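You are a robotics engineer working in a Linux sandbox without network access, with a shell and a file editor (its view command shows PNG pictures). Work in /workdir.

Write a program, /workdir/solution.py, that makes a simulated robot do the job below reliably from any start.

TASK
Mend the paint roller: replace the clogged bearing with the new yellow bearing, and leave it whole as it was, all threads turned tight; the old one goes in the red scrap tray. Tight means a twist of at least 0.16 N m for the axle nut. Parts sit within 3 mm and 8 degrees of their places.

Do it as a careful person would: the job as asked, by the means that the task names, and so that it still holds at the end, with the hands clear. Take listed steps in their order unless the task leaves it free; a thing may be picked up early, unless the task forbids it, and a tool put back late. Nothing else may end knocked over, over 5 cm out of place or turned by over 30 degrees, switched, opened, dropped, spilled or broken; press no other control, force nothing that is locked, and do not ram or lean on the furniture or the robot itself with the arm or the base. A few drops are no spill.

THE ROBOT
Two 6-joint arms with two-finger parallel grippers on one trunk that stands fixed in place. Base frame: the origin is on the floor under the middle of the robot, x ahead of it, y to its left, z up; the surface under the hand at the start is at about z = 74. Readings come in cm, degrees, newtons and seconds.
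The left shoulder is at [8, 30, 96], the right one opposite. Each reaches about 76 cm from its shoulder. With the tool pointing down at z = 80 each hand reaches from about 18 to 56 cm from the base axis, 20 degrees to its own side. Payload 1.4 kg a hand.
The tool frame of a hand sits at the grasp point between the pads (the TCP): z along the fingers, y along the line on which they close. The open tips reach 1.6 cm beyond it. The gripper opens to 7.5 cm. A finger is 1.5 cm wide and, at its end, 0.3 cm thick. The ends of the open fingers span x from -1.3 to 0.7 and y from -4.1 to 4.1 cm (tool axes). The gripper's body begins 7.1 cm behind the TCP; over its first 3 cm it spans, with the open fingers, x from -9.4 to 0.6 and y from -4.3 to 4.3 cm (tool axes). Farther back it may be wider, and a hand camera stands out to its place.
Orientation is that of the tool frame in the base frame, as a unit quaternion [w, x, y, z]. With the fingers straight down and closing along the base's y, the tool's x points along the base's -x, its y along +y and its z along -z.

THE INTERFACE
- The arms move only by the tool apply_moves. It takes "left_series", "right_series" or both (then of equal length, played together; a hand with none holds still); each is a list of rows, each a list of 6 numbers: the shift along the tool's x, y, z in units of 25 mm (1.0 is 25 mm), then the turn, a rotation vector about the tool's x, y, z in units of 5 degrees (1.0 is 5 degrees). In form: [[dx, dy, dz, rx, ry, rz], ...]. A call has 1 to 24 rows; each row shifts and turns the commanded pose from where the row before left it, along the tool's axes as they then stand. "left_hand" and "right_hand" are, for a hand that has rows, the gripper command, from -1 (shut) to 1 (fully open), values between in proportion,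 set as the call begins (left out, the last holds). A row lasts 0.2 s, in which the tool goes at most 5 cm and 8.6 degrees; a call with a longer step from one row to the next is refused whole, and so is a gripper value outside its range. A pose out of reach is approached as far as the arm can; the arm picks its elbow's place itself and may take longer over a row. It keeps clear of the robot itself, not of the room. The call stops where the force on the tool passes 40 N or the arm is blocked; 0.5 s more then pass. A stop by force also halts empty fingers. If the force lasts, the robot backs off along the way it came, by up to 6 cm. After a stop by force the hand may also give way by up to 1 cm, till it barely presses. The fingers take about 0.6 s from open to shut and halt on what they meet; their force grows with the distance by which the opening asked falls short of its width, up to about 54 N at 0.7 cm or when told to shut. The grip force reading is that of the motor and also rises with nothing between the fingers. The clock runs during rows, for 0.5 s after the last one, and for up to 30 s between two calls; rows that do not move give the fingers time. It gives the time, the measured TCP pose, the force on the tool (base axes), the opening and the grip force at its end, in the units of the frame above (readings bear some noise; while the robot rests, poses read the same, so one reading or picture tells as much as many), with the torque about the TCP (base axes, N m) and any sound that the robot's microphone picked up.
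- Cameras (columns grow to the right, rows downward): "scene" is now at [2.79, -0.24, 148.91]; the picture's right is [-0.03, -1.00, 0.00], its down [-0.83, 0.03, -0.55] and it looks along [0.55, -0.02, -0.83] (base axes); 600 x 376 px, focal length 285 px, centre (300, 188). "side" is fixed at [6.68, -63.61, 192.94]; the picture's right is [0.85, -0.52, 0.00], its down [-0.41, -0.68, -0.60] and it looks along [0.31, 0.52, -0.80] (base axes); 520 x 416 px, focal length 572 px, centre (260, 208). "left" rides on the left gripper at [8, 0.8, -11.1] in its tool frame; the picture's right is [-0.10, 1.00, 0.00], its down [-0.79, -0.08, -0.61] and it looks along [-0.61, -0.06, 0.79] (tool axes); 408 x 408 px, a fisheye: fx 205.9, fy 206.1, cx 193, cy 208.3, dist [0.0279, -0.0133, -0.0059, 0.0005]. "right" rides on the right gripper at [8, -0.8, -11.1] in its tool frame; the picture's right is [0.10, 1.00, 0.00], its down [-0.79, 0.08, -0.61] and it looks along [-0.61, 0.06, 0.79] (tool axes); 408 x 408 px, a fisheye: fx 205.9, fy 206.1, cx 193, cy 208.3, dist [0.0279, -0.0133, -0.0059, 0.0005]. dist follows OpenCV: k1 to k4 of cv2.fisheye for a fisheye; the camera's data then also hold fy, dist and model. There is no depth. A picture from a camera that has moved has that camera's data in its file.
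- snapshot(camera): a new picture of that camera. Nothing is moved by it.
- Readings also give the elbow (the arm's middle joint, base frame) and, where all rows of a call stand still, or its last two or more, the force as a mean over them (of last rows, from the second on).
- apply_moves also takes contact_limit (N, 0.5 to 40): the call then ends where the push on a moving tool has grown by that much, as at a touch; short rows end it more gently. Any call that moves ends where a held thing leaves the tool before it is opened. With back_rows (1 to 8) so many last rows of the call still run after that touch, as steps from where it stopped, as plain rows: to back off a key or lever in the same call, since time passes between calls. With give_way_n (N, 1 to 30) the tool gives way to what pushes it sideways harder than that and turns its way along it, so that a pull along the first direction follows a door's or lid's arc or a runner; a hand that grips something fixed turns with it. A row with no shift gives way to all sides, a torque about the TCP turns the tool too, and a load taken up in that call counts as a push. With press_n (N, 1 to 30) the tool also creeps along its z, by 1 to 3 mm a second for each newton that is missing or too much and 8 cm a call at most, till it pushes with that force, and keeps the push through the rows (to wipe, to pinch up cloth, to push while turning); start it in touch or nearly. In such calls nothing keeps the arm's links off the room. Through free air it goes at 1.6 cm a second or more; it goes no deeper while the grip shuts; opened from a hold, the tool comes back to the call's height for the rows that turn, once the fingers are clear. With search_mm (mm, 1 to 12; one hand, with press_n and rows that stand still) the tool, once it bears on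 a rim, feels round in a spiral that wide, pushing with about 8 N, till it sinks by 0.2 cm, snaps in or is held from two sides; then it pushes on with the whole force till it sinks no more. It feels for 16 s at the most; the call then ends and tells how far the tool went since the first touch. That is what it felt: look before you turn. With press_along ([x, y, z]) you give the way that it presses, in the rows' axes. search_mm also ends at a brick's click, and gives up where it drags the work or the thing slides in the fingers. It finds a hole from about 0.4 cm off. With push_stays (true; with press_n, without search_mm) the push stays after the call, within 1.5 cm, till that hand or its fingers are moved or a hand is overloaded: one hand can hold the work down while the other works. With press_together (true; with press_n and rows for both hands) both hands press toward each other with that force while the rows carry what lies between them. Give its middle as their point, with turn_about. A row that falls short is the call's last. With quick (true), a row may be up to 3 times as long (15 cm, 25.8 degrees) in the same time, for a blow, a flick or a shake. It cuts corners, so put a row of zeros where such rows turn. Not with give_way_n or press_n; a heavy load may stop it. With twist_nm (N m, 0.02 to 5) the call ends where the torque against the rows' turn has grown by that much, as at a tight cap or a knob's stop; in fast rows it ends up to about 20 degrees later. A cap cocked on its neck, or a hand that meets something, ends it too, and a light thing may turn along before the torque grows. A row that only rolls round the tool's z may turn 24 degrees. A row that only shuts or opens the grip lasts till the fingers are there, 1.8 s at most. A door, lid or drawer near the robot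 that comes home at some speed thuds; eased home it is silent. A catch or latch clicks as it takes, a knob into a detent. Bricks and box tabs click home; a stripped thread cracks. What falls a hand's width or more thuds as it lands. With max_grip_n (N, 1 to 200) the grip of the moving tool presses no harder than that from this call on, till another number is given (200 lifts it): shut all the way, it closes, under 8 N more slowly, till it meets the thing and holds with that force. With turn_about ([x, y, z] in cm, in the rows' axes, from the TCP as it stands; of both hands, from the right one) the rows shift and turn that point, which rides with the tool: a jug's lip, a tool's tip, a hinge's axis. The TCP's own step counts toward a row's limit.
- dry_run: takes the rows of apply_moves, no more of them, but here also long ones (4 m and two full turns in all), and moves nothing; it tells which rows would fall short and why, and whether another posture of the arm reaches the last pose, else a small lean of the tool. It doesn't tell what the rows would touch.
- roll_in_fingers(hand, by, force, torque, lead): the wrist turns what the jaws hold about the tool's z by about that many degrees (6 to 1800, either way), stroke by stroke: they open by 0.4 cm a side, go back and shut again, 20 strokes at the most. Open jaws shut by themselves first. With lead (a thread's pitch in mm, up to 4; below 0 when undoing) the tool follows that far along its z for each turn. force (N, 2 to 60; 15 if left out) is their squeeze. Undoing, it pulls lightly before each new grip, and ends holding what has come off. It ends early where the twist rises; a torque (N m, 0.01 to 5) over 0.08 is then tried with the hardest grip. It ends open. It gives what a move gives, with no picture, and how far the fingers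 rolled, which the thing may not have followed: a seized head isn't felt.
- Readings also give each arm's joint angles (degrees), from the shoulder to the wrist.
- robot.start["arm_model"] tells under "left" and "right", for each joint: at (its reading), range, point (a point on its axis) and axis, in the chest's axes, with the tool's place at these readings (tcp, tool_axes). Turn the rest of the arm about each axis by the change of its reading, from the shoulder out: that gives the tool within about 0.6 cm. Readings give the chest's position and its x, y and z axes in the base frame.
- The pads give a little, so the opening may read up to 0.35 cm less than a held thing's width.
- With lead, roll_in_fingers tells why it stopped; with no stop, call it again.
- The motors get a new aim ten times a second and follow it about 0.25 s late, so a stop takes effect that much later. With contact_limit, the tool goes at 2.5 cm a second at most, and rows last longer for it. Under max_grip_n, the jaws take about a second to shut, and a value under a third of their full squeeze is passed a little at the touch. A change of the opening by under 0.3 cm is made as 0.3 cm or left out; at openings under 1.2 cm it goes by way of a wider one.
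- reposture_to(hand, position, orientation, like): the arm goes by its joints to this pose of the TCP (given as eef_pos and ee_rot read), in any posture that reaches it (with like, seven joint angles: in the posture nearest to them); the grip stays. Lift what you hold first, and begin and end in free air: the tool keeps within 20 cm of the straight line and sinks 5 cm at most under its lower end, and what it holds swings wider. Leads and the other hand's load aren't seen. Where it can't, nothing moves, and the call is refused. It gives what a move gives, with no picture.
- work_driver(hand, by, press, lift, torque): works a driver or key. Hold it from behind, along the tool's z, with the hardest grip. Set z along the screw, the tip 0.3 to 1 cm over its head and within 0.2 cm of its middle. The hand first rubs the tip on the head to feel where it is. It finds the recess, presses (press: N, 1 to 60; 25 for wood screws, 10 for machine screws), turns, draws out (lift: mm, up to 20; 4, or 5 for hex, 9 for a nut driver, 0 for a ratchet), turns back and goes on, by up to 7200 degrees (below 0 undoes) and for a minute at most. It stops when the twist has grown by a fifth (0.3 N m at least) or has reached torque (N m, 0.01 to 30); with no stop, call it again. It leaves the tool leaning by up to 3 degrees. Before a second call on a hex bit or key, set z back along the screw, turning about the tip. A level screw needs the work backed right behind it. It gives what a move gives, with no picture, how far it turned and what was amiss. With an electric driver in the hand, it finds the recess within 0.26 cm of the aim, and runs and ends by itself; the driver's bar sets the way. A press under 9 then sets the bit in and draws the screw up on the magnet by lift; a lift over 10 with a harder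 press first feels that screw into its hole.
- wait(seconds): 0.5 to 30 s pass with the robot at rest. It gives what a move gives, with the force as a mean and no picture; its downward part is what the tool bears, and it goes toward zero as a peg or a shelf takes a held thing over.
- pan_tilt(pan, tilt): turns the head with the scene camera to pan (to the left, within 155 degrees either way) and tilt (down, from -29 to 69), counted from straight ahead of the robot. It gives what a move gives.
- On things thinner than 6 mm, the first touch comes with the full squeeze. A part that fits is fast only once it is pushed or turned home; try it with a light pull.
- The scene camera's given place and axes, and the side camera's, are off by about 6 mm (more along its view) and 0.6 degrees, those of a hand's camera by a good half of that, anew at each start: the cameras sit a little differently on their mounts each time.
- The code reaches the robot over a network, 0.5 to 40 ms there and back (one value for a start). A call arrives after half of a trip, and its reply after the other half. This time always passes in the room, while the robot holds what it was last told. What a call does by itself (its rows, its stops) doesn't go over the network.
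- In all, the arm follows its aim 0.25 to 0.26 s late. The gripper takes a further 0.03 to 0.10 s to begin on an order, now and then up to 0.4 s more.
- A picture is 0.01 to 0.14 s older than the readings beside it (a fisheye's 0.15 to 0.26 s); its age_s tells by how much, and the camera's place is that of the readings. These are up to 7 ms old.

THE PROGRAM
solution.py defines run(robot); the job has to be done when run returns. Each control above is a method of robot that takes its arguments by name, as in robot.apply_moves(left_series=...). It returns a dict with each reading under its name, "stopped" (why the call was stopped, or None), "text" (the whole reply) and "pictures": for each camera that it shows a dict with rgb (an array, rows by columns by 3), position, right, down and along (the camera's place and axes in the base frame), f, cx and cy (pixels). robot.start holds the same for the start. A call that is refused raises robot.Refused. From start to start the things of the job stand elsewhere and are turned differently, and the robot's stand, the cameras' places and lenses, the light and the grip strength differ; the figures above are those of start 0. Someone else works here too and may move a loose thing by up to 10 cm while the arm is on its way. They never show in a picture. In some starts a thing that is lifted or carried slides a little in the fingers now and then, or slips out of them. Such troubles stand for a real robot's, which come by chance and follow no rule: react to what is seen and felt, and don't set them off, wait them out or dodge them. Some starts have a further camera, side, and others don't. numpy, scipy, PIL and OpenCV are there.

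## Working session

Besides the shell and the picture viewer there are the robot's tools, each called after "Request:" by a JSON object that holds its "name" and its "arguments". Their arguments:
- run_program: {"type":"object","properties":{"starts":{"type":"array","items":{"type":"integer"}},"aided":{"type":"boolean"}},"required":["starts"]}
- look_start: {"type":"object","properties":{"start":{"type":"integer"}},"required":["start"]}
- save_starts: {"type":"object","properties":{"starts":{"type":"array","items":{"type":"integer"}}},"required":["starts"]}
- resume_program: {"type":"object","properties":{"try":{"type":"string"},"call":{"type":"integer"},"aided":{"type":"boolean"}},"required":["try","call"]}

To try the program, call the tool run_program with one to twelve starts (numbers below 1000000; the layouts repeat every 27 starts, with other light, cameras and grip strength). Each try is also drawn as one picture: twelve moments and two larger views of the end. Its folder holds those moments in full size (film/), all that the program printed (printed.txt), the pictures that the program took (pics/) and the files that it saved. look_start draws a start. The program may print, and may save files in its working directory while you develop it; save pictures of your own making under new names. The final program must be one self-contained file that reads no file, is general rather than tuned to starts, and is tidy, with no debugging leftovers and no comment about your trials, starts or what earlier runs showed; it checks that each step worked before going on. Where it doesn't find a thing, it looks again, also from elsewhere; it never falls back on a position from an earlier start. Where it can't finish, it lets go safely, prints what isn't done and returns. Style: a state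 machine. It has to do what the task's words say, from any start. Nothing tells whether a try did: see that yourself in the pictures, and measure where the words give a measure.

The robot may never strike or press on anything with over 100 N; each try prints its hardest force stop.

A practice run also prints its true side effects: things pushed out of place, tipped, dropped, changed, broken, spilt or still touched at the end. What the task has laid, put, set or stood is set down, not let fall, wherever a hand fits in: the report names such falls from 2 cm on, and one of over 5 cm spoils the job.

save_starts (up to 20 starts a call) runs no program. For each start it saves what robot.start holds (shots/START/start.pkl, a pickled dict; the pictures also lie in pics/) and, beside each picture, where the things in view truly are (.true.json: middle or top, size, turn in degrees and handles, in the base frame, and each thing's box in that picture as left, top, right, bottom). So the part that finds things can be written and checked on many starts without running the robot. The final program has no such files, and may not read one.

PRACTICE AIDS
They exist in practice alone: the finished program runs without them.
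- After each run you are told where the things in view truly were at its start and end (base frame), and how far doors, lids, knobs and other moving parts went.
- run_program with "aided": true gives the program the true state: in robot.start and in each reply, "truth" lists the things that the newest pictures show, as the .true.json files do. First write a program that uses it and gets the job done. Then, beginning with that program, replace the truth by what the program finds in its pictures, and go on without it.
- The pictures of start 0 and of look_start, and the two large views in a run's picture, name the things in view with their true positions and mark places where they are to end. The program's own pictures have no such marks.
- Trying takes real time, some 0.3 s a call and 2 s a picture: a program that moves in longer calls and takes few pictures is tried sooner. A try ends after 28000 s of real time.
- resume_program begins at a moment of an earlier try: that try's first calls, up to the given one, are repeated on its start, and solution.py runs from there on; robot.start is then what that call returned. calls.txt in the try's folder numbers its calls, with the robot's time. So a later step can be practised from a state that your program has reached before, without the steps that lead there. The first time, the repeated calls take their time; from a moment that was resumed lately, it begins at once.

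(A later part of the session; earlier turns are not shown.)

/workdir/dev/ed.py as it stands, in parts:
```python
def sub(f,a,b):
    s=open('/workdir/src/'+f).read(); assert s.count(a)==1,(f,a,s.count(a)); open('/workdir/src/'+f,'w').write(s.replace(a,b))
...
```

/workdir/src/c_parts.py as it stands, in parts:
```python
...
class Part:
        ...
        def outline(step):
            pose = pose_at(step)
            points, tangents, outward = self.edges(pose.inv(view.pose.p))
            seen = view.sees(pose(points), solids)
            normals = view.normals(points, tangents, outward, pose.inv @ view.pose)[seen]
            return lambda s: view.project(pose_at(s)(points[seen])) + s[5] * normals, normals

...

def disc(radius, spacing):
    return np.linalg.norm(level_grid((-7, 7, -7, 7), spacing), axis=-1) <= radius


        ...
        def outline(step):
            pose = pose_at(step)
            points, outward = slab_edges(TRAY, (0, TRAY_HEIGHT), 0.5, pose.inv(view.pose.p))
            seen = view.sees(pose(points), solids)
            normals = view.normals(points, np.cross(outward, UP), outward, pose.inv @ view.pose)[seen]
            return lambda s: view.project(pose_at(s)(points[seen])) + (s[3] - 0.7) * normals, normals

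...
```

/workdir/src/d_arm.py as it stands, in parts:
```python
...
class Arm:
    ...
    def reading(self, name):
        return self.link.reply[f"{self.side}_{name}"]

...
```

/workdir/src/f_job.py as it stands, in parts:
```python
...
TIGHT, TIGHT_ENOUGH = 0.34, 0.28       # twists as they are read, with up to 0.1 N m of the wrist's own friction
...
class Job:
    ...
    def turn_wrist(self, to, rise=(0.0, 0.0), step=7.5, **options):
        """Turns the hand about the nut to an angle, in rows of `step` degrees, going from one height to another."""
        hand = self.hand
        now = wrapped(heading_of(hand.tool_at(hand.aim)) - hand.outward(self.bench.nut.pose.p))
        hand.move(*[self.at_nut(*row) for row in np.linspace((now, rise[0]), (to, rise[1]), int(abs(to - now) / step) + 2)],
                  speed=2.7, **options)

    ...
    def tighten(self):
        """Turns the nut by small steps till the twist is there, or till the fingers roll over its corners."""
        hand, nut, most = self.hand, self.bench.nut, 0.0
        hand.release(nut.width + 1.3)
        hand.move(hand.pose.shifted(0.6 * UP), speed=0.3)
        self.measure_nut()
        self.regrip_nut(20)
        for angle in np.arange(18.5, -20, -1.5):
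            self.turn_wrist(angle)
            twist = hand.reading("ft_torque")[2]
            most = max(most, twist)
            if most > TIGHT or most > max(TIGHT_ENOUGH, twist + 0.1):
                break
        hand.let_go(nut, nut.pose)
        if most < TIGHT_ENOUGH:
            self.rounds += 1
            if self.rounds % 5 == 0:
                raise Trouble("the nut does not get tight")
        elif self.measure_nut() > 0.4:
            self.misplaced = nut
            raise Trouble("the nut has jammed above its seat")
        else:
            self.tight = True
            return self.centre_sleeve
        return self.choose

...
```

```bash
cd /workdir && cat src/e_hand.py
```

```text
# ---------------------------------------------------------------- a hand at the bench

SOFT_GRIP, LIGHT_GRIP, HARD_GRIP = 10, 20, 50
WRIST = (-4.4, 0.0, -16.6)         # where the wrist's axes meet, in the tool frame


def hand_balls(width):
    """Centres in the tool frame, and radii, of balls that cover the gripper, the wrist and the camera."""
    balls = []
    for z in np.arange(1.4, -6.3, -0.95):
        back, thick = min(0.0, 1.03 * z - 1.4), 0.3 * (2.2 - z)
        for x in np.linspace(0.7 - thick / 2, back + thick / 2, int(2 + (0.7 - back) / (thick + 0.5))):
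            balls += [(x, side * (width + thick) / 2, z, thick / 2 + 0.15) for side in (-1, 1)]
    balls += [(x, y, -8.6, 1.7) for x in np.linspace(-8, -0.9, 4) for y in np.linspace(-3, 3, 5)]
    balls += [(-4.4, 0, z, 3.6) for z in (-12, -15, -18, -21, -24)]
    balls += [(x, 0, -13.2, 1.5) for x in (1, 3, 5)] + [(8.4, 0, -12.2, 3.0)]
    balls = np.array(balls)
    return balls[:, :3], balls[:, 3]


class Bench:
    """What stands where; `stack` lists the parts on the axle from below."""

    def __init__(self):
        self.parts = self.clogged, self.new, self.sleeve, self.end_bearing, self.nut = roller_parts()
        self.stack = [self.clogged, self.sleeve, self.end_bearing, self.nut]
        self.mended = [self.new, self.sleeve, self.end_bearing, self.nut]
        for part in self.stack:
            part.pose = upright(0, 0, part.seat)
        self.end_bearing.flats = 22.5
        self.tray, self.in_tray = None, False


class Hand(Arm):
    """An arm that knows the bench: it keeps clear of things, and takes and sets down parts."""
    ROW_WEIGHTS = np.array([1.0, 1.0, 0.7, 0.45, 0.4, 0.4])     # bounds on the tool's way, in cm for a joint's degree

    def __init__(self, link, side, bench):
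        super().__init__(link, side)
        self.bench, self.held, self.grip = bench, None, None
        self.calibrated, self.resting = False, None

    def solids(self, *but):
        """What stands on the bench, the axle first, and the arm's own foot."""
        solids = frame_solids(self.plate) + self.body(self.board)[:2]
        for part in self.bench.parts:
            if part.pose and part not in but:
                solids += part.solids()
        if self.bench.tray and self.bench.tray not in but:
            solids += tray_walls(self.bench.tray)
        return solids

    def floor(self, points, margin=0.0):
        """The height of the table, the board, the tray or the base plate under points, or within a margin of them."""
        levels = [(PLATE, self.plate, PLATE_TOP), (TRAY, self.bench.tray, TRAY_FLOOR), (BOARD, Pose(), 0.0)]
        levels = [(inset(bounds, pose.inv(points)) > -margin, z) for bounds, pose, z in levels if pose]
        return np.select(*zip(*levels), TABLE_TOP)

    # -- planning

    def distance(self, points):
        """The level distance from the shoulder to points."""
        return np.linalg.norm((points - self.shoulder)[..., :2], axis=-1)

    def from_axle(self, pose):
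        return np.linalg.norm((pose.p - self.plate.p)[:2])

    def outward(self, point):
        """The heading from the shoulder to a point."""
        x, y, _ = point - self.shoulder
        return np.degrees(np.arctan2(y, x))

    def reach(self, pose):
        """As joints_for, whatever the arm's posture is now."""
        outward = self.outward(pose.p)
        swing, roll = wrapped(outward - self.outward(self.tool_at(self.home).p)), wrapped(heading_of(pose) - outward)
        first, last = np.sign(self.kinematics.axes[[0, 5], 2])
        return self.joints_for(pose, np.array([self.home[0] + first * swing, 35, 80, 45, 90, last * roll]))

    def wrist_motor(self, pose):
        """The centres of two balls round the motor that stands out from the wrist, however the hand is rolled."""
        across = np.cross(UP, pose(WRIST) - self.shoulder)
        return pose(WRIST) + np.outer((4, 8), unit(np.cross(pose.R[:, 2], across)))

    def clearance(self, poses, width, solids, load=None):
        """The least room that the hand, and the part in it, have at each of the poses."""
        centres, radii = hand_balls(width)
        if load is not None:
            disc = np.vstack([circle(14) * (load.radius - 0.5), circle(6) * (load.radius - 0.5) / 2, np.zeros(3)])
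            rims = np.vstack([disc + z * UP for z in np.linspace(0.5, load.height - 0.5, int(load.height) + 1)])
            centres, radii = np.vstack([centres, self.grip(rims)]), np.r_[radii, np.full(len(rims), 0.6)]
        points, radii = np.vstack([np.vstack([pose(centres), self.wrist_motor(pose)]) for pose in poses]), np.r_[radii, 4, 4]
        behind = BOARD[1] - points[:, 0]           # other things stand behind the board
        limits = [behind, 4 * (points[:, 2] - self.floor(points, 0.5))]
        room = np.min([solid.distance(points) for solid in solids] + limits, axis=0)
        return (room.reshape(len(poses), -1) - radii).min(1)

    def best_lean(self, part, leans):
        """The first lean, of those given, with which the hand gets well at a part, and its score."""
        scores = [min(self.plan_grasp(part, lean)[1], 0.85) for lean in leans]
        return leans[np.argmax(scores)], max(scores)

    def span(self, grip):
        """How far from its shoulder the hand gets well at a part on the board with that grip."""
        near, far, way = 30.0, 64.0, unit(-self.shoulder[:2])
        while far - near > 0.5:
            middle = (near + far) / 2
            place = np.r_[self.shoulder[:2] + middle * way, 2.5]
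            fine = any(self.reach(upright(*place, self.outward(place) + roll) @ grip.inv)[1] > 8 for roll in (0, 105, -105))
            near, far = (middle, far) if fine else (near, middle)
        return near

    def best_heading(self, place, grip, rise, width, solids, flats=None, tried=()):
        """The heading at which a part with that grip is best reached at a place and above it, and a score (usable from 0).

        Headings that meet the part's flats come first, and those that have been tried come last.
        """
        best, outward = (None, -9.0), self.outward(place)
        options = [(roll, 1.0 if flats is None else 0.1) for roll in range(-110, 111, 10)]
        if flats is not None:
            options += [(roll, 1.0) for roll in np.arange((flats - outward) % 45 - 135, 111, 45) if roll > -111]
        for roll, weight in options:
            tool = upright(*place, outward + roll) @ grip.inv
            margin = self.reach(tool.shifted(rise * UP))[1]
            if margin > 2:
                margin = min(margin, self.reach(tool)[1])
                room = self.clearance([tool.shifted(z * UP) for z in np.linspace(0, rise + 5, 7)], width, solids).min()
                score = min((margin - 2) / 13, (room - 0.5) / 2, 1.0) * (1 - abs(roll) / 1000)
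                if score > 0:
                    score *= weight * 0.5 ** sum(abs(wrapped(outward + roll - heading)) < 25 for heading in tried)
                if score > best[1]:
                    best = (outward + roll, score)
        return best

    def raised(self, pose, z):
        """The joint readings for a pose raised to a height, drawn in or out and leant as far as the reach asks, or None."""
        heading = turn([0, 0, self.outward(pose.p)])
        for k in (*range(12), -2, -4, -6):
            q, margin = self.reach(pose.nudged(np.r_[heading @ (-k, 0, z - pose.p[2]), heading @ (0, -2 * k, 0)]))
            if margin > 2:
                return q

    def ways_to(self, goal, end):
        """Ways to a pose as lists of joint readings: ever higher ones, then such as pass nearer to the shoulder."""
        here = self.tool_at(self.aim)
        for inward in (0, 9):
            up, down = [self.aim], [end]
            for z in range(0, 37, 3):
                up += [self.raised(here, z)] if z > here.p[2] + 0.5 else []
                down += [self.raised(goal, z)] if z > goal.p[2] + 0.5 else []
                if up[-1] is None or down[-1] is None:
                    break
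                halfway = self.tool_at((up[-1] + down[-1]) / 2)
                halfway = halfway.shifted(turn([0, 0, self.outward(halfway.p)]) @ (-inward, 0, 0))
                between = [self.raised(halfway, halfway.p[2])] if inward else []
                if all(q is not None for q in between):
                    yield up + between + down[::-1]

    def travel(self, goal):
        """Goes to a pose through free air, as low as is safe."""
        end, margin = self.reach(goal)
        if margin < 0:
            raise Trouble(f"a pose is out of the {self.side} arm's reach")
        solids, best, way = self.solids(self.held), -0.8, None
        for corners in self.ways_to(goal, end):
            path = corners[:1]
            for q in corners[1:]:
                path += list(np.linspace(path[-1], q, int(abs(q - path[-1]) @ self.ROW_WEIGHTS / 3) + 2)[1:])
            fine = np.vstack([np.linspace(a, b, 2, endpoint=False) for a, b in zip(path, path[1:])] + [end])
            room = self.clearance([self.tool_at(q) for q in fine], self.width, solids, self.held)
            gone = np.r_[0, np.cumsum(abs(np.diff(fine, axis=0)) @ self.ROW_WEIGHTS)]
            needed = np.minimum(np.minimum(room[0] + gone / 12, room[-1] + (gone[-1] - gone) / 12) - 0.25, 2.0)
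            spare = np.maximum(room - needed, np.minimum(0.6 * (room - 1.4), -0.1)).min()
            if spare > best + 0.1:
                best, way = spare, path
            if best > 0:
                break
        if way is None:
            raise Trouble(f"the {self.side} hand finds no free way")
        self.follow(way[1:])
        self.learn_trail(way[-1] - way[max(-3, -len(way))])

    def stand_by(self):
        """Lifts the hand from where it starts, and swings it out to its own side."""
        if self.resting is not None:
            return self.park()
        self.move(self.pose.shifted([-2, 0, 9]))
        way = self.kinematics.points[0, 1] * self.kinematics.axes[0, 2]
        out = np.sign(self.kinematics.points[0, 1]) * self.outward(self.pose.p)
        self.resting = self.aim + np.eye(6)[0] * np.sign(way) * max(35 - out, 0)
        self.follow(np.linspace(self.aim, self.resting, 9)[1:])

    def park(self):
        if abs(self.aim - self.resting).max() > 1:
            self.travel(self.tool_at(self.resting))

    def overlook(self, point, roll=0.0, lean=15.0):
        """Takes a picture from above a point, or from as near to that as the arm gets."""
        outward = turn([0, 0, self.outward(point)])
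        beyond = max(self.distance(point) - 38, 0)
        place = np.r_[point[:2], AXLE_TOP + 6] - outward @ (beyond + 2, 0, 0)
        self.travel(Pose(place, outward @ turn([0, -lean, 0]) @ tool_axes(roll)))
        return self.look()

    def calibrate(self, point):
        """Learns from views of the board how the hand and its camera truly lie."""
        for _ in range(3):
            self.forget()
            self.set_opening(7.5)
            views = [self.overlook(point)]
            if self.calibrate_mount():
                self.forget()
                views += [self.overlook(point, roll) for roll in (0, 50, -50, 0)]
                self.calibrated = min(view.agreement for view in views[-2:]) > 0.55
                if self.calibrated:
                    return
            point = point - 6 * unit(point - (9, -26, 0))
        raise Trouble(f"the {self.side} hand's camera does not make out the board")

    # -- seeing parts

    def look(self):
        if self.held:
            self.held.pose = self.pose @ self.grip
        return self.take_view(self.solids())

    def measure(self, part, view, spread=0.3):
        """Finds a standing part near where it was, or near the axle if it is on it; returns the agreement, or 0."""
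        guess = part.pose
        if part in self.bench.stack:
            guess, spread = upright(*self.plate.p[:2], guess.p[2]), 0.13
        pose, agreement, colour = part.fit(view, guess, (spread, spread, 0.04, 0.3, 0.3), self.solids(part))
        found = agreement > 0.45 and colour > 0.35
        part.pose = upright(*pose.p[:2], guess.p[2]) if found else guess
        return agreement * found

    def spot(self, part, view):
        """Looks for a lost part all over a picture; returns the best pose, if there is one."""
        solids, best, found = self.solids(part), 0.6, None
        for place in part.likely_places(view, solids):
            guess = upright(*place[:2], self.floor(place))
            pose, agreement, colour = part.fit(view, guess, (0.5, 0.5, 0.04, 0.3, 0.3), solids)
            if min(agreement, colour) > best:
                best, found = min(agreement, colour), upright(*pose.p[:2], guess.p[2])
        return found

    def held_pose(self):
        """Looks where the held part is, and how it lies in the fingers, in which it may have slid."""
        view, part = self.look(), self.held
        if not self.grips(part):
            raise Trouble(f"the {part.name} has slipped out of the fingers")
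        guess, solids, sway = view.tool @ self.grip, self.solids(part), 1.0 if part.wall else 0.3
        pose, agreement, colour = part.fit(view, guess, (0.1, 0.04, 0.05, sway, 0.7), solids, part.pinch)
        if agreement < 0.65 or np.linalg.norm(pose.p - guess.p) > 0.15:
            slid = part.fit(view, guess, (0.3, 0.05, 0.3, 2 * sway, 4.0), solids, part.pinch)
            if slid[1] > agreement + 0.12:
                pose, agreement, colour = slid
        if agreement > 0.45 and colour > 0.35:
            self.grip = view.tool.inv @ pose
        part.pose, part.tried = view.tool @ self.grip, []
        return part.pose

    # -- taking and setting down

    def rise_for(self, part):
        """How far the hand has to rise from its grasp till the fingertips are above the part, and above the axle."""
        top = AXLE_TOP - part.pose.p[2] if part in self.bench.stack else part.height
        return max(top, part.height) - part.pinch + 2.0

    def plan_axle(self, part, grip, **wishes):
        """As best_heading, for the way between a part's seat and above the axle."""
        beside = self.solids(part, *self.bench.stack)[1:]
        place = np.r_[self.plate.p[:2], part.seat]
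        return self.best_heading(place, grip, ABOVE_AXLE - part.seat, part.opening, beside, **wishes)

    def plan_grasp(self, part, lean=None):
        """On the axle, fingers that miss a part's flats would twist it, and wedge it in the core."""
        if part in self.bench.stack:
            return self.plan_axle(part, part.grip(lean), flats=part.flats, tried=part.tried)
        rise, solids = self.rise_for(part), self.solids(part)
        return self.best_heading(part.pose.p, part.grip(lean), rise, part.opening, solids, tried=part.tried)

    def plan_release(self, part, place, grip):
        return self.best_heading(place, grip, 2.5, part.opening, self.solids(part))

    def hover_over(self, part, lean=None):
        """Brings the open fingers above a part, wherever it has got to; returns the heading."""
        for _ in range(5):
            heading, score = self.plan_grasp(part, lean)
            if score < 0:
                raise Trouble(f"the {self.side} hand cannot get at the {part.name}")
            expected = part.pose.p
            self.set_opening(part.opening)
            self.travel(upright(*expected + self.rise_for(part) * UP, heading) @ part.grip(lean).inv)
            if not self.measure(part, self.look()) and part not in self.bench.stack:
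                break
            if np.linalg.norm(part.pose.p - expected) < 1.0:
                part.tried.append(heading)
                return heading
        raise Trouble(f"the {part.name} is not where it was")

    def approach(self, part, lean=None, higher=0.0):
        """Brings the open fingers round a part; tells whether they got down that far."""
        def grasp(above=0.0):
            return upright(*part.pose.p + (higher + above) * UP, heading) @ part.grip(lean).inv

        heading, ready = self.hover_over(part, lean), 1.6 if part.wall else 0.7
        self.move(grasp(self.rise_for(part)), speed=0.4, rest=0)
        self.move(grasp(ready), speed=0.8)
        if not self.measure(part, self.look(), 0.15) and part not in self.bench.stack:
            raise Trouble(f"the {part.name} is not between the fingers")
        self.settle(grasp(ready), 0.08 if part.wall else 0.3, 0.3)
        self.move(grasp(0.1), speed=0.2)
        return self.settle(grasp(), 0.12, 0.08, tries=8)[2] > (-0.22 if part.wall else -0.3)

    def grips(self, part):
        return self.opening == 0 and abs(self.width - part.width) < 0.4

    def shut(self, force):
        """Shuts the fingers; a part that shifts between them may stop that early."""
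        with suppress(Stopped):
            self.set_opening(0, max_grip_n=force)
        self.play([], 1, **{f"{self.side}_hand": -1.0})

    def hold(self, part):
        """Notes how a standing part lies in the fingers that have shut on it."""
        view, sway = self.look(), 2.0 if part.wall else 0.3
        part.pose = upright(*part.pose.p, heading_of(view.tool))
        pose, agreement, _ = part.fit(view, part.pose, (0.13, 0.13, 0.04, sway, sway), self.solids(part), part.height / 2)
        self.held, self.grip = part, view.tool.inv @ (pose if agreement > 0.45 else part.pose)

    def take(self, part, lean=None, higher=0.0):
        """Grasps a part; where the fingers meet something wider or narrower, they try higher or lower."""
        for _ in range(4):
            if self.approach(part, lean, higher):
                self.shut(LIGHT_GRIP)
                if not self.grips(part):
                    higher += 0.2 * np.sign(self.width - part.width)
                else:
                    self.hold(part)
                    ahead, _, above = (self.grip.inv @ part.grip(lean))((0, 0, part.pinch)) - (part.pinch + higher) * UP
                    if abs(ahead) < 0.5 and -0.4 < above < (0.22 if part.wall else 0.4):
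                        return
            self.let_go(part, part.pose)
        raise Trouble(f"the fingers get no good hold of the {part.name}")

    def carry(self, pose, speed=0.6):
        self.move(pose @ self.grip.inv, speed=speed)

    def align(self, pose, within=0.06, looks=4):
        """Brings the held part to a pose by sight."""
        for _ in range(looks):
            self.settle(pose, 0.8 * within, 0.1 + within / 2, self.grip, 6 if self.held.wall else 12)
            error = self.held_pose().step_to(pose)
            if np.hypot(*error[:2]) < within and abs(error[2]) < 0.15 + within and np.hypot(*error[3:5]) < 1.0 + 4 * within:
                break

    def tap(self, pose, depth):
        """Lowers the held part from just above a pose to below it; returns the height that it gets to.

        Only the shoulder moves, so that the other joints keep the aim by their friction.
        """
        q = self.joints_for(pose @ self.grip.inv)[0]
        down = np.eye(6)[1] / (pose.p[2] - (self.tool_at(q + np.eye(6)[1]) @ self.grip).p[2])
        above = self.tool_at(q - 0.3 * down) @ self.grip
        self.carry(above.shifted(0.1 * UP), 0.3)
        self.align(above, self.held.slack, 3)
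        q = self.read_joints()
        way = (self.pose @ self.grip).p[2] - pose.p[2] + depth
        self.follow([q + d * down for d in np.linspace(0, way, 7)[1:]])
        felt = (self.pose @ self.grip).p[2]
        return max(felt, self.held_pose().p[2])

    def press(self, pose):
        """Presses the held part straight down toward a pose, harder and harder, and eases off again."""
        def height():
            return (self.pose @ self.grip).p[2] - pose.p[2]

        def straight():
            return self.joints_for(pose.shifted(height() * UP) @ self.grip.inv)[0]

        self.shut(HARD_GRIP)
        correction = np.zeros(6)
        with suppress(Stopped):
            for force in range(7, 35, 3):
                q = straight()
                lever = np.degrees(derivative(lambda d: self.tool_at(q + d)(PAD)[2], 6)) / 100
                push = self.trail.mean(0) + correction - force * lever / self.STIFFNESS
                self.play(np.linspace(self.command, q + push, 4)[1:], 1)
                correction += 0.5 * (straight() - self.read_joints())
                if height() < -0.25:
                    break
        self.aim = straight()
        self.play(np.linspace(self.command, self.aim + self.trail.mean(0), 6)[1:], 1)

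    def let_go(self, part, place):
        """Opens where the part stands, and rises clear of it."""
        tool = self.pose
        part.pose, self.held = upright(*place.p), None
        if part.flats is not None:
            part.flats = heading_of(tool)
        self.release(max(part.opening, self.width + 1.0))
        self.move(tool.shifted(self.rise_for(part) * UP), speed=0.8)

    def pick_up(self, part, lean=None):
        self.take(part, lean)
        self.carry(upright(*part.pose.p + 2.5 * UP, heading_of(self.pose)))
        self.held_pose()

    def bring_over(self, place):
        """Carries the held part to just above a place; returns its pose on that place."""
        heading, score = self.plan_release(self.held, place, self.grip)
        if score < 0:
            raise Trouble(f"the {self.side} hand cannot set the {self.held.name} down there")
        self.travel(upright(*place + 2.5 * UP, heading) @ self.grip.inv)
        return upright(*place, heading)

    def set_down(self, place, within=0.4):
        """Stands the held part on a place."""
        part, goal = self.held, self.bring_over(place)
        self.held_pose()
        self.carry(goal.shifted(0.7 * UP))
        self.settle(goal.shifted(0.6 * UP), within, 0.3, self.grip)
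        self.carry(goal.shifted(-0.25 * UP), 0.25)
        self.let_go(part, upright(*self.held_pose().p[:2], place[2]))
        if not self.measure(part, self.look()):
            raise Trouble(f"the {part.name} does not stand where it was set down")

    def lower_and_open(self):
        """The last resort: lowers a held part where it is, till it touches something, and lets go."""
        if self.held:
            pose = self.pose @ self.grip
            with suppress(Stopped):
                self.move(self.pose.shifted((self.floor(pose.p) - pose.p[2]) * UP), speed=0.4, contact_limit=6)
            self.let_go(self.held, self.pose @ self.grip)
```

```bash
cd /workdir && cat src/d_arm.py; cat dev/build.sh; cat /tmp/t10.py; cat dev/lib.py | head -80
```

```text
# ---------------------------------------------------------------- an arm

SHELF = (-7.2, -42.5, 85.0), (16.2, 42.5, 89.5)        # what the arms stand on, in the base frame


class Trouble(Exception):
    """A step did not work; the state machine decides how to go on."""


class Stopped(Trouble):
    """The robot ended a move early."""


def fewest_steps(J, error, scatter=0.1):
    """The joint steps that best undo an error, given that each joint that moves adds its scatter."""
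    best, least = np.zeros(6), np.inf
    for choice in range(1, 64):
        used = (choice >> np.arange(6)) & 1
        A = J * used
        step = np.linalg.solve(A.T @ A + np.eye(6), A.T @ error)
        cost = ((error - A @ step) ** 2).sum() + (A ** 2).sum(0) @ (scatter + 0.2 * abs(step)) ** 2
        if cost < least:
            best, least = step, cost
    return best


class Link:
    """The robot, with its newest readings."""

    def __init__(self, robot):
        self.robot, self.reply = robot, robot.start

    def call(self, name, **arguments):
        try:
            reply = getattr(self.robot, name)(**arguments)
        except self.robot.Refused as refusal:
            raise Trouble(f"{name} was refused: {refusal}")
        if "left_eef_pos" in reply:
            self.reply = reply
        return reply

    def view(self, camera):
        return View(self.call("snapshot", camera=camera)["pictures"][camera])


class Arm:
    """Moves a hand to true poses in the work frame.

    A Kalman filter, fed by the hand camera's views of the board, learns how the readings differ from the truth.
    Its state: joint offsets, the joints' momentary play, the board's pose, the camera's mount, a momentary shift,
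    and the place of the roller's base plate, which can creep on the board.
    """
    OFFSETS, PLAY, BOARD, MOUNT, SHIFT, PLATE = (slice(*s) for s in ((0, 6), (6, 12), (12, 18), (18, 24), (24, 27), (27, 30)))
    SPREAD = np.array([1.0, 1.2, 1.5, 2.5, 3.0, 2.0] + [0.2, 0.12, 0.15, 0.25, 0.25, 0.3]
                      + [0.9, 0.9, 0.5, 0.2, 0.2, 0.7] + [0.04] * 3 + [0.25] * 3 + [0.05] * 3 + [0.03, 0.03, 0.1])
    PASSING = np.r_[6:12, 24:27]
    FRICTION = np.array([0.25, 0.85, 0.7, 0.6, 0.5, 0.5])      # about the degrees by which a joint trails its command
    STIFFNESS = np.array([1.4, 1.4, 1.4, 0.17, 0.17, 0.17])    # about the N m that it exerts for each degree more

    def __init__(self, link, side):
        self.link, self.side = link, side
        self.kinematics = Kinematics(link.robot.start, side)
        self.home = self.command = self.aim = self.read_joints()
        self.sent = self.kinematics.pose(self.command)
        self.trail = np.array([-self.FRICTION, self.FRICTION])
        self.given_mounts = [self.read_pose().inv @ View(link.robot.start["pictures"][side]).pose]
        self.mount = self.given_mounts[0]
        self.board, self.opening, self.state, self.woods = Pose(), 7.5, np.zeros(30), []
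        self.forget()

    # -- readings

    def reading(self, name):
        return self.link.reply[f"{self.side}_{name}"]

    def read_pose(self):
        w, x, y, z = self.reading("ee_rot")
        return Pose(self.reading("eef_pos"), Rotation.from_quat([x, y, z, w]).as_matrix())

    def read_joints(self):
        """The joint angles, sharpened by the tool's place, which is read more finely."""
        q = np.array(self.reading("joint angles"))[REAL_JOINTS]
        pose, points, axes = self.kinematics.chain(q)
        J = np.vstack([np.radians(np.cross(axes, pose.p - points)).T * 8, axes.T])
        error = pose.step_to(self.read_pose()) * [8, 8, 8, 1, 1, 1]
        return q + np.linalg.solve(J.T @ J + np.eye(6), J.T @ error)

    @property
    def width(self):
        return self.reading("width")

    @property
    def shoulder(self):
        return self.board.inv(self.kinematics.points[0])

    def body(self, board):
        """Solids, in the axes of `board`, round this arm's links and round the shelf that it stands on."""
        tool, joints, _ = self.kinematics.chain(self.read_joints())
        ends = board.inv(np.vstack([joints[0] - 3 * UP, joints[1:4], tool((-3, 0, -12)), tool((-1, 0, 1.6))]))
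        solids = [Box(board.inv, *SHELF)]
        for a, b, radius in zip(ends, ends[1:], (5, 4, 4, 5, 7)):
            axes = turn(unit(np.cross(UP, b - a)) * angle_between(UP, b - a))
            solids.append(Cylinder(Pose(a, axes), radius, -2, np.linalg.norm(b - a) + 2))
        return solids

    # -- from readings to the truth and back

    def camera_at(self, q, state):
        flange = self.kinematics.pose(q + state[self.OFFSETS] + state[self.PLAY])
        tool = (self.board.nudged(state[self.BOARD]).inv @ flange).shifted(state[self.SHIFT])
        return tool @ self.mount.nudged(state[self.MOUNT])

    def tool_at(self, q):
        return self.camera_at(q, self.state) @ self.true_mount.inv

    @property
    def true_mount(self):
        return self.mount.nudged(self.state[self.MOUNT])

    @property
    def pose(self):
        return self.tool_at(self.read_joints())

    @property
    def plate(self):
        x, y, heading = self.state[self.PLATE]
        return upright(x, y, 0, heading)

    def joints_for(self, pose, seed=None):
        """The joint readings at which the tool truly has that pose, and the margin there (negative: out of reach).

        A wrist that would have to bend down a little too far lets the tool lean outward instead.
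        """
        error = self.state[self.OFFSETS] + self.state[self.PLAY]
        goal = self.board.nudged(self.state[self.BOARD]) @ pose.shifted(-self.state[self.SHIFT])
        q, reached = self.kinematics.solve(goal, (self.aim if seed is None else seed) + error)
        for _ in range(3):
            excess = q[3] - error[3] + 2.6 - self.kinematics.limits[3, 1]
            if not reached or not 0.1 < excess < 9:
                break
            goal = goal.nudged(np.r_[0, 0, 0, -0.37 * excess * self.kinematics.chain(q)[2][3]])
            q, reached = self.kinematics.solve(goal, q)
        return q - error, self.kinematics.margin(q - error) if reached else -90.0

    # -- looking

    def forget(self):
        self.state[:self.PLATE.start] = 0
        self.covariance, self.seen_from = np.diag(self.SPREAD ** 2), self.command

    def doubt_plate(self):
        """Lets the next pictures find the base plate anew."""
        self.covariance[self.PLATE, self.PLATE] += np.diag([1.5, 1.5, 5.0]) ** 2

    def calibrate_mount(self):
        mount, share = fit_mount(self.link.view(self.side), self.given_mounts[0], self.width)
        if share > 0.6:
            self.mount = mount
        return share > 0.6

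    def take_view(self, solids):
        """Takes a picture, corrects the filter by it, and returns it with the camera's pose in the work frame."""
        self.link.call("wait", seconds=0.5)
        view = self.link.view(self.side)
        self.given_mounts.append(self.read_pose().inv @ view.pose)
        first = self.given_mounts[0]
        given = first.nudged(np.median([first.step_to(m) for m in self.given_mounts[:25]], axis=0))
        q = self.kinematics.solve(view.pose @ given.inv, self.read_joints())[0]
        self.age(q)
        guess, plate = self.camera_at(q, self.state), self.state[self.PLATE]

        def seen(state):
            return np.r_[guess.step_to(self.camera_at(q, state)), state[self.PLATE] - plate]

        H = derivative(lambda d: seen(self.state + d), 30)
        spread = H @ self.covariance @ H.T
        view.free, view.screens = hand_mask(view, self.true_mount, self.width), self.body(self.board)[2:4]
        step, information, view.agreement = fit_camera(view, guess, plate, spread, solids)
        if view.agreement > 0.5:
            gain = self.covariance @ H.T @ np.linalg.inv(spread)
            after = np.linalg.inv(np.linalg.inv(spread) + information)
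            self.covariance = self.covariance - gain @ (spread - after) @ gain.T
            for _ in range(2):
                self.state = self.state + gain @ (step - seen(self.state))
        view.pose = self.camera_at(q, self.state)
        view.tool = view.pose @ self.true_mount.inv
        add_tints(view, solids, self.woods)
        return view

    def age(self, q):
        """Forgets the play the more, the farther the arm has gone since the last picture."""
        keep, noise = np.ones(30), np.zeros(30)
        keep[self.PASSING] = 0.9 * np.exp(-np.abs(q - self.seen_from).max() / 20)
        noise[self.PLATE] = 1.0
        self.seen_from = q
        self.state = self.state * keep
        self.covariance = self.covariance * np.outer(keep, keep) + np.diag((1 - keep ** 2 + noise ** 2) * self.SPREAD ** 2)

    # -- moving

    def play(self, commands, rest=0, **options):
        """Sends joint-space commands as rows, then `rest` rows that stand still.

        The robot takes rows to 0.1 mm and 0.01 degrees, so they are rounded here, where the rounding can be made up for.
        """
        commands = list(commands)
        commands += [commands[-1] if commands else self.command] * rest
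        commands = self.in_rows(commands)
        for first in range(0, len(commands), 24):
            rows, sent = [], self.sent
            for q in commands[first:first + 24]:
                step = sent.inv @ self.kinematics.pose(q)
                shift, rotation = step.p.round(2), turn_of(step.R).round(2)
                rows.append([*(shift / 2.5).tolist(), *(rotation / 5).tolist()])
                sent = sent @ Pose(shift, turn(rotation))
            reply = self.link.call("apply_moves", **{f"{self.side}_series": rows}, **options)
            self.command, self.sent = q, sent
            if reply["stopped"] or "out of reach" in reply["text"]:
                self.rebase()
            if reply["stopped"]:
                raise Stopped(f"the {self.side} arm was stopped: {reply['stopped']}")

    def rebase(self):
        """After a row has fallen short, the robot's command is not known exactly: makes it the pose that is read."""
        self.command = self.aim = self.read_joints()
        self.sent = self.kinematics.pose(self.command)
        with suppress(Trouble):
            self.link.call("reposture_to", hand=self.side, position=list(self.reading("eef_pos")),
                           orientation=list(self.reading("ee_rot")), like=list(self.reading("joint angles")))

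    def in_rows(self, commands):
        """The commands, with those split that ask more than a row can do."""
        rows, last = [], self.command
        for q in commands:
            step = self.kinematics.pose(last).step_to(self.kinematics.pose(q))
            count = int(max(np.linalg.norm(step[:3]) / 4.8, np.linalg.norm(step[3:]) / 8.45)) + 1
            rows += list(np.linspace(last, q, count + 1)[1:])
            last = q
        return rows

    def trail_range(self, share):
        """That share of the range within which the joints trail their commands."""
        middle, half = self.trail.mean(0), (self.trail[1] - self.trail[0]) / 2
        return middle - share * half, middle + share * half

    def learn_trail(self, last_way):
        """Notes how far the joints that have just gone some way through free air trail their commands.

        More than friction explains means that the robot's command is not the one that is reckoned here.
        """
        aim = self.aim
        if abs(aim - self.read_joints()).max() > 1.8:
            self.rebase()
            return self.follow([aim])
        moved = np.array([last_way < -1.0, last_way > 1.0])
        self.trail += 0.25 * moved * (self.command - self.read_joints() - self.trail)
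        self.trail[1] = np.maximum(self.trail[1], self.trail[0] + 0.5 * self.FRICTION)

    def follow(self, path, rest=1, **options):
        """Goes through joint readings, one a row, leading each joint by most of its friction."""
        lead, commands = self.command - self.aim, []
        for q in path:
            lead = np.clip(lead + 3 * (q - self.aim), *self.trail_range(0.85))
            commands.append(q + lead)
            self.aim = q
        self.play(commands, rest, **options)

    def move(self, *poses, speed=2.0, rest=1, **options):
        """Goes through true poses along straight lines, by `speed` cm a row at the most."""
        here, path = self.tool_at(self.aim), [self.aim]
        for pose in poses:
            way = here.step_to(pose)
            count = int(max(np.linalg.norm(way[:3]) / speed, np.linalg.norm(way[3:]) / min(8.0, 3 * speed))) + 1
            for k in range(1, count + 1):
                q, margin = self.joints_for(here.nudged(way * k / count), path[-1])
                if margin < 0:
                    raise Trouble(f"a pose is out of the {self.side} arm's reach")
                path.append(q)
            here = pose
        self.follow(path[1:], rest, **options)

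    def settle(self, pose, within=0.05, height=0.1, tip=Pose(), tries=12):
        """Brings the tool, or a `tip` that rides on it, to a pose by the readings; returns the error that is left.

        The joints stick and slip, so they are nudged by short pulses from the middle of their friction's range.
        """
        scale = 1 / np.array([within, within, height] + [0.7 + 4 * within] * 3)
        middle, half = self.trail.mean(0), (self.trail[1] - self.trail[0]) / 2
        pose, boost = self.tool_at(self.joints_for(pose @ tip.inv)[0]) @ tip, np.ones(6)
        for _ in range(tries):
            q = self.read_joints()
            here = self.tool_at(q) @ tip
            error = here.step_to(pose) * scale
            if max(np.hypot(*error[:2]), abs(error[2]), np.linalg.norm(error[3:])) < 1:
                break
            step = fewest_steps(derivative(lambda d: here.step_to(self.tool_at(q + d) @ tip) * scale, 6), error)
            far = abs(step) > 0.5
            pulse = np.sign(step) * half * boost + np.where(far, 1.0, 2.3) * step
            rows = [far * pulse] * (2 * far.any()) + [pulse, far * step]
            self.play([q + middle + row for row in rows])
            stuck = (self.read_joints() - q) * np.sign(step) < 0.3 * abs(step)
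            boost = np.where(stuck, np.minimum(boost + 0.25, 2.0), 1.0)
        self.aim = self.read_joints()
        return (self.pose @ tip).step_to(pose)

    def set_opening(self, width, **options):
        self.opening = width
        self.play([], 3, **{f"{self.side}_hand": float(np.clip(width / 3.75 - 1, -1, 1))}, **options)

    def release(self, width):
        """Takes the push off the joints, so that they stay where they are, and opens the fingers."""
        self.aim = self.read_joints()
        self.play([self.aim + self.trail.mean(0)], 1)
        self.set_opening(width)
#!/bin/bash
cd /workdir; cat src/*.py dev/harness.py "$@" > solution.py; python3 -m py_compile solution.py
exec(open('/workdir/dev/lib.py').read())
import re
rows={}
for run in runs('044*')+runs('043*'):
    for l in open(f'/workdir/runs/{run}/out.txt'):
        m=re.match(r'\[(\d+)\] +fit ([a-z ]+) \[(.*?)\].*agree ([\d.]+) col ([\d.]+).*err \[(.*?)\]',l)
        if m:
            e=np.array(m[6].split(),float)
            if np.linalg.norm(e)<.6 and (run[:3]=='044' or m[2]!='end bearing'): rows.setdefault(m[2],[]).append((float(m[5]),float(m[4]),run,int(m[1])))
for k,r in rows.items():
    r.sort(); a=sorted(r,key=lambda x:x[1]); print(k,len(r),'col',np.percentile([x[0] for x in r],[0,1,5,50]),[x[2][2:].replace('start','')+':%d'%x[3] for x in r[:5]],'agree',np.percentile([x[1] for x in r],[0,1,5,50]),[x[2][2:].replace('start','')+':%d'%x[3] for x in a[:3]])
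L=load('044_start310'); ims=[]; woods=[]
for v in looks(L):
    add_tints(v,[s for p in roller_parts() if p.name in v.meta['parts'] for s in p.solids(Pose(*v.meta['parts'][p.name]))],woods)
    if v.n in(917,927):
        c=np.round(v.project([0,0,15])).astype(int); sl=np.s_[c[1]-45:c[1]+45,c[0]-45:c[0]+45]
        ims+=[cv2.resize(v.rgb[sl],None,fx=4,fy=4),cv2.resize(np.dstack([golden(*v.tints)[sl]*255]*3),None,fx=4,fy=4)]
        print(v.tints[:,c[1]-14:c[1]+15:7,c[0]-10].T)
tile(ims,4)
import sys,pickle,glob,json
for f in sorted(glob.glob('/workdir/src/*.py')): exec(open(f).read())
from PIL import Image, ImageDraw
np.set_printoptions(precision=2, suppress=True, linewidth=220)
def load(run):
    d=glob.glob(f'/workdir/runs/{run}*')[0]; return pickle.load(open(d+'/log.pkl','rb'))
def looks(L):
    out=[]; pic=None
    for x in L['log']:
        if x[0]=='call' and x[1]=='snapshot': pic=x
        if x[0]=='look':
            v=View(pic[3]['pictures'][x[1]]); v.read=v.pose; m=x[2]; v.pose=Pose(*m['pose']); v.tool=Pose(*m['tool']); v.n=m['n']; v.width=m['width']; v.agreement=m['agree']; v.side=x[1]
            v.truth=pic[3].get('truth',[]); v.mount=v.tool.inv@v.pose; v.free=hand_mask(v,v.mount,v.width); v.meta=m; out.append(v)
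    return out
def true_board(start):
    T={t['name']:t for t in start['truth']}; b=T['roller work board']; R=turn([0,0,b['yaw']+90])
    return Pose(np.r_[b['centre'][:2],74.9]+R@[-9,26,0],R)
def rect(v,origin,ex,ey,half=3.2,res=.02,grid=.5):
    t=np.arange(-half,half+1e-6,res); P=np.array(origin,float)+t[None,:,None]*np.array(ex)+t[::-1,None,None]*np.array(ey)
    px=v.project(P).astype(np.float32); im=cv2.remap(v.rgb,px[...,0],px[...,1],cv2.INTER_CUBIC).clip(0,255).astype(np.uint8)
    n=len(t)
    if grid:
        for g in np.arange(-int(half/grid),int(half/grid)+1)*grid:
            k=int(round((g+half)/res)); w=3 if abs(g-round(g))>.01 else 6
            im[n//2-w:n//2+w,k]=(0,255,0); im[k,n//2-w:n//2+w]=(0,255,0)
    return im
def plan(v,c,**k): return rect(v,c,(1,0,0),(0,1,0),**k)
def elev(v,c,**k):
    d=np.array(c)-v.pose.p; d[2]=0; d=unit(d); return rect(v,c,np.cross(d,UP),UP,**k)
def tile(ims,cols,path='/tmp/m.png',labels=None):
    h=max(i.shape[0] for i in ims); w=max(i.shape[1] for i in ims); W=np.zeros((h*((len(ims)+cols-1)//cols),w*min(cols,len(ims)),3),np.uint8)
    for k,i in enumerate(ims):
        i=np.ascontiguousarray(i).clip(0,255).astype(np.uint8)
        if labels: cv2.putText(i,str(labels[k]),(3,12),0,.4,(0,255,0))
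        W[(k//cols)*h:(k//cols)*h+i.shape[0],(k%cols)*w:(k%cols)*w+i.shape[1]]=i
    Image.fromarray(W).save(path)
NAMES={'nut':'axle nut','end bearing':'black end','sleeve':'sleeve','core':'core','clogged bearing':'clogged','new bearing':'new yellow'}
def truths(v,B,parts):
    """true poses (upright approximations; tilt reported) of parts in a view"""
    out={}
    for p in parts:
        for t in v.truth:
            if NAMES[p.name] in t['name'] and 'centre' in t: out[p.name]=(Pose(B.inv(t['centre'])-p.height/2*UP),t['tilt'])
    return out
def runs(pat): return sorted(d.split('/')[-1] for d in glob.glob(f'/workdir/runs/{pat}') if glob.glob(d+'/log.pkl'))
def load(run):
    d=(glob.glob(f'/workdir/runs/{run}') or glob.glob(f'/workdir/runs/{run}*'))[0]; return pickle.load(open(d+'/log.pkl','rb'))
def overlay(v,scale=1.3,parts=True):
    im=cv2.resize(v.rgb.clip(0,255).astype(np.uint8),None,fx=scale,fy=scale,interpolation=cv2.INTER_CUBIC)
    def dots(P,c):
        P=P[v.sees(P,[])]
        for x,y in (v.project(P)+.5)*scale-.5: cv2.circle(im,(int(round(x)),int(round(y))),0 if scale<1.6 else 1,c,-1)
    dots(slab_edges(BOARD,BOARD_EDGE_Z,.7,v.pose.p)[0],(255,0,255)); dots(slab_edges(PLATE,PLATE_EDGE_Z,.4,v.pose.p)[0],(0,255,255))
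    if parts:
        for p in roller_parts():
            if p.name in v.meta['parts']:
                g=Pose(*v.meta['parts'][p.name]); dots(g(p.edges(g.inv(v.pose.p))[0][::2]),(0,255,0))
    return im
```

```bash
cd /workdir && cat dev/ed.py; python3 - <<'E'
exec(open('/workdir/dev/ed.py').read())
sub('e_hand.py','''        found = agreement > 0.45 and colour > 0.35
        part.pose = upright''','''        found = convincing(agreement, colour)
        part.pose = upright''')
sub('e_hand.py','''        if agreement > 0.45 and colour > 0.35:
            self.grip''','''        if convincing(agreement, colour):
            self.grip''')
sub('c_parts.py','''def disc(radius, spacing):''','''def convincing(agreement, colour):
    """Whether a fit has found its part; a glint may take most of the colour from one with a clear outline."""
    return agreement > 0.45 and colour > (0.15 if agreement > 0.7 else 0.35)


def disc(radius, spacing):''')
E
grep -n "convincing" src/*.py; grep -h -A40 "tighten" runs/044_start305/out.txt | head -90
```

```text
def sub(f,a,b):
    s=open('/workdir/src/'+f).read(); assert s.count(a)==1,(f,a,s.count(a)); open('/workdir/src/'+f,'w').write(s.replace(a,b))
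def cut(f,a,b,new):
    s=open('/workdir/src/'+f).read(); assert s.count(a)==1,(f,a,s.count(a)); i=s.index(a); j=s.index(b,i); open('/workdir/src/'+f,'w').write(s[:i]+new+s[j:])
src/c_parts.py:140:def convincing(agreement, colour):
src/e_hand.py:235:        found = convincing(agreement, colour)
src/e_hand.py:260:        if convincing(agreement, colour):
[714] tighten
[719]      fit end bearing [-0.13  0.1  12.89] tilt 0.1 moved [-0.11  0.08 -0.01] agree 0.86 col 0.92 | err [-0.13  0.1   0.04] tilt 0 foot 12.9
[719]      fit nut [-0.14  0.05 14.02] tilt 0.1 moved [-0.01 -0.05  0.01] agree 0.86 col 0.81 | err [-0.14  0.05 -0.03] tilt 0 foot 14.0
[719]      fit nut [-0.13  0.04 14.  ] tilt 0.0 moved [-0.11  0.02 -0.01] agree 0.88 col 0.82 | err [-0.13  0.04 -0.05] tilt 0 foot 14.0
[719]     = measure_nut 0.02
[721]     after turn_wrist tcp [-0.24 -0.03 16.62] lag [-0.2 -0.3  0.4  0.4  0.6  0.5] F [1.4, -0.2, -0.9] T [-0.08, -0.05, -0.04] w 3.81 0.0
[724]       settle 2 calls [-0.09  0.06 -0.31] -> [0.04 0.08 0.06] 0.6 deg
[726]     after shut tcp [-0.3  -0.15 16.03] lag [-0.   0.1 -0.3  0.   0.   0. ] F [-1.4, -0.9, 0.5] T [0.01, -0.05, -0.04] w 2.58 46.8
[727]     after turn_wrist tcp [-0.3  -0.02 16.06] lag [-0.1 -0.6 -0.  -0.4 -0.5 -1.3] F [4.6, -1.4, 0.0] T [0.22, 0.2, 0.16] w 2.58 46.4
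[728]     after turn_wrist tcp [-0.29 -0.11 16.04] lag [ 0.  -0.6  0.  -0.4 -0.5 -2.2] F [4.4, -1.1, -0.1] T [0.06, 0.1, 0.29] w 2.58 46.5
[729]     after turn_wrist tcp [-0.31 -0.17 16.05] lag [ 0.1 -0.6 -0.  -0.4 -0.4 -2.1] F [4.4, -1.3, 0.5] T [0.02, 0.1, 0.26] w 2.58 45.8
[730]     after turn_wrist tcp [-0.29 -0.2  16.06] lag [ 0.1 -0.6 -0.  -0.3 -0.6 -2.4] F [3.8, -0.1, 0.3] T [0.06, 0.15, 0.27] w 2.58 45.6
[731]     after turn_wrist tcp [-0.26 -0.18 16.06] lag [ 0.1 -0.6 -0.  -0.2 -0.6 -2.1] F [4.4, -0.7, -0.9] T [0.05, 0.15, 0.26] w 2.55 44.6
[732]     after turn_wrist tcp [-0.24 -0.15 16.04] lag [ 0.1 -0.5 -0.1 -0.1 -0.4 -1.4] F [3.4, -0.8, 0.8] T [0.07, 0.12, 0.24] w 2.55 44.1
[733]     after turn_wrist tcp [-0.23 -0.16 16.04] lag [ 0.1 -0.6 -0.1 -0.1 -0.4 -1.3] F [0.9, 0.0, -0.2] T [0.08, 0.11, 0.23] w 2.52 42.8
[734]     after turn_wrist tcp [-0.19 -0.15 16.03] lag [ 0.1 -0.6 -0.1  0.  -0.4 -1. ] F [-0.4, 0.0, -0.6] T [0.12, 0.09, 0.12] w 2.52 42.2
[734]  let_go nut [-0.13  0.04 14.01]
[739]      fit end bearing [-0.14  0.09 12.89] tilt 0.1 moved [-0.13  0.06 -0.01] agree 0.94 col 0.90 | err [-0.14 -0.01  0.04] tilt 0 foot 12.9
[739]      fit nut [-0.14  0.04 14.02] tilt 0.1 moved [ 0.   -0.05  0.01] agree 0.83 col 0.88 | err [-0.14  0.04 -0.03] tilt 0 foot 14.0
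[739]      fit nut [-0.13  0.03 14.01] tilt 0.1 moved [-0.12  0.   -0.01] agree 0.80 col 0.89 | err [-0.13  0.03 -0.04] tilt 0 foot 14.0
[739]     = measure_nut 0.02
[739] centre_sleeve
[741]      fit nut [-0.14  0.05 14.01] tilt 0.1 moved [-0.11  0.02 -0.01] agree 0.81 col 0.88 | err [-0.14  0.05 -0.04] tilt 0 foot 14.0
[741]      fit sleeve [-0.08  0.13  3.49] tilt 0.2 moved [-0.05  0.1  -0.01] agree 0.94 col 0.95 | err [-0.09  0.04  0.04] tilt 0 foot 3.5
[741] scrap
[741]  park
[741]   travel [-23.61  33.36  22.3 ]
[743]  calibrate [  4. -44.   0.]
[744]   travel [ -2.56 -46.23  21.25]
[749]   travel [ -2.56 -46.23  21.25]
[752]   travel [ -2.56 -46.23  21.25]
[755]   travel [ -2.56 -46.23  21.25]
[758]   travel [ -2.56 -46.23  21.25]
[761]    state [-0.14  0.08  0.86  1.59  0.4  -2.61] mount [-0.56 -0.01  0.52 -0.23  0.05  0.11]
[761]  locate_tray right
[761]   travel [ -1.03 -52.56  21.25]
[764]    tray (array([  7.96, -51.68,   0.  ]), np.float64(0.4)) [  8.  -51.5   1.1]
[764]  fetch clogged bearing right (10, 25, 35)
[764]   park
[764]   approach clogged bearing 10 0.0
[765]    travel [ -3.79 -28.14   4.84]
```

```bash
cd /workdir && python3 - <<'E'
exec(open('/workdir/dev/ed.py').read())
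sub('f_job.py','''        for angle in np.arange(18.5, -20, -1.5):
            self.turn_wrist(angle)
            twist = hand.reading("ft_torque")[2]
            most = max(most, twist)
            if most > TIGHT or most > max(TIGHT_ENOUGH, twist + 0.1):
                break
''','''        for angle in range(19, -27, -1):
            self.turn_wrist(angle)
            most = max(most, hand.reading("ft_torque")[2])
            if most > TIGHT:
                break
''')
sub('f_job.py','''"""Turns the nut by small steps till the twist is there, or till the fingers roll over its corners."""''','''"""Turns the nut degree by degree till the twist is there; the fingers may roll over its corners on the way."""''')
E
cat dev/harness.py | head -70; cat dev/summ.sh; cat dev/st.sh
```

```text
# ---- dev harness
import pickle, time, traceback, builtins, functools
np.set_printoptions(precision=2, suppress=True, linewidth=220)
LOG=[]; DEV={'truth':[],'B':None,'n':0,'depth':0}
_out=open('out.txt','w')
def print(*a,**k): builtins.print(f"[{DEV['n']}]",*a,**k,file=_out,flush=True)
def pexc(): print(traceback.format_exc())
_call=Link.call
def _logged(self,name,**k):
    r=_call(self,name,**k); DEV['n']+=1; LOG.append(('call',name,k,r))
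    if name=='snapshot': DEV['truth']=r.get('truth',[])
    if r.get('stopped'): print('STOPPED',r['stopped'])
    for l in r.get('text','').split('\n'):
        if 'sound' in l.lower() or 'heard' in l.lower(): print('SOUND',l)
    return r
Link.call=_logged
_look=Arm.take_view
def _look2(self,*a,**k):
    v=_look(self,*a,**k)
    parts={p.name:(p.pose.p.copy(),p.pose.R.copy()) for p in self.bench.parts if p.pose is not None}
    LOG.append(('look',self.side,dict(pose=(v.pose.p,v.pose.R),tool=(v.tool.p,v.tool.R),agree=v.agreement,width=self.width,state=self.state.copy(),n=DEV['n'],parts=parts,held=self.held and self.held.name),None))
    if v.agreement<0.6: print('   low board agreement',round(v.agreement,2))
    return v
Arm.take_view=_look2
NAMES={'nut':'axle nut','end bearing':'black end','sleeve':'sleeve','core':'core','clogged bearing':'clogged','new bearing':'new yellow'}
def true_of(part):
    for t in DEV['truth']:
        if NAMES[part.name] in t['name'] and 'centre' in t: return DEV['B'].inv(t['centre']),t['tilt'],t['foot_top_z'][0]-74.9
_fit=Part.fit
def _fit2(self,view,guess,*a,**k):
    r=_fit(self,view,guess,*a,**k); t=true_of(self) if DEV['B'] else None
    c=r[0]((0,0,self.height/2))
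    print('     fit',self.name,r[0].p,'tilt %.1f'%angle_between(r[0].R[:,2],UP),'moved',r[0].p-guess.p,'agree %.2f col %.2f'%r[1:3],*(('| err',c-t[0],'tilt',t[1],'foot %.1f'%t[2]) if t else ()))
    return r
Part.fit=_fit2
def trace(cls,*names):
    for name in names:
        def wrap(f,name=name):
            @functools.wraps(f)
            def g(self,*a,**k):
                print(' '*DEV['depth']+name,*[x.name if isinstance(x,Part) else x.p if isinstance(x,Pose) else x.side if isinstance(x,Arm) else x for x in a])
                DEV['depth']+=1
                try: return f(self,*a,**k)
                finally: DEV['depth']-=1
            return g
        if hasattr(cls,name): setattr(cls,name,wrap(getattr(cls,name)))
def after(cls,*names):
    for name in names:
        def wrap(f,name=name):
            def g(self,*a,**k):
                r=f(self,*a,**k); show(self if isinstance(self,Arm) else self.hand,'    after '+name); return r
            return g
        if hasattr(cls,name): setattr(cls,name,wrap(getattr(cls,name)))
def true_board(start):
    T={t['name']:t for t in start['truth']}; b=T['roller work board']; R=turn([0,0,b['yaw']+90])
    return Pose(np.r_[b['centre'][:2],74.9]+R@[-9,26,0],R)
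def show(a,tag=''):
    p=a.pose@a.grip if a.held else a.pose; print(tag,'part' if a.held else 'tcp',p.p,'lag',(a.command-a.read_joints()).round(1),'F',a.reading('wrist_force'),'T',a.reading('ft_torque'),'w',a.width,a.reading('finger_force'))
def devsave(robot): pickle.dump({'start':robot.start,'log':LOG},open('log.pkl','wb'))
trace(Job,'survey','search','recover','fetch','locate_tray','unscrew','take_off','set_aside','inspect','give_up','seat','put_on','slip_over','screw_on','tighten','centre_sleeve','scrap','finish')
trace(Hand,'press','calibrate','park','approach','set_down','let_go','align','travel')
after(Hand,'shut','carry','tap'); after(Job,'turn_wrist','nut_is_free')
def result(cls,*names):
    for name in names:
        def wrap(f,name=name):
            def g(self,*a,**k):
                r=f(self,*a,**k); print('    =',name,np.round(r,2) if isinstance(r,(float,np.ndarray)) else r); return r
            return g
        setattr(cls,name,wrap(getattr(cls,name)))
#!/bin/bash
cd /workdir; for d in runs/$1*; do echo "== $d: $(grep -c 'after tap' $d/out.txt) taps; $(grep -o '^\[[0-9]*\] \(unscrew\|take_off\|put_on\|seat\|screw_on\|tighten\|scrap\|finish\|search\|give_up\)' $d/out.txt | sed 's/\[//; s/\] \(...\).*/\1/' | tr '\n' ' ')"; grep "STOP\|SOUND\|Trouble\|Error\|Not done" $d/out.txt | grep -v "stopped in row.*torque grew" | cut -c1-130 | head -${2:-8}; done
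cat /tmp/st[12].txt | cut -c1-3 | sort | uniq -c; cat /tmp/st[12].txt | grep -o "{[^}]*}" | grep -v "not where\|held thing" | sort | uniq -c | sort -rn; grep -h "^BAD" /tmp/st[12].txt | cut -c1-300
```

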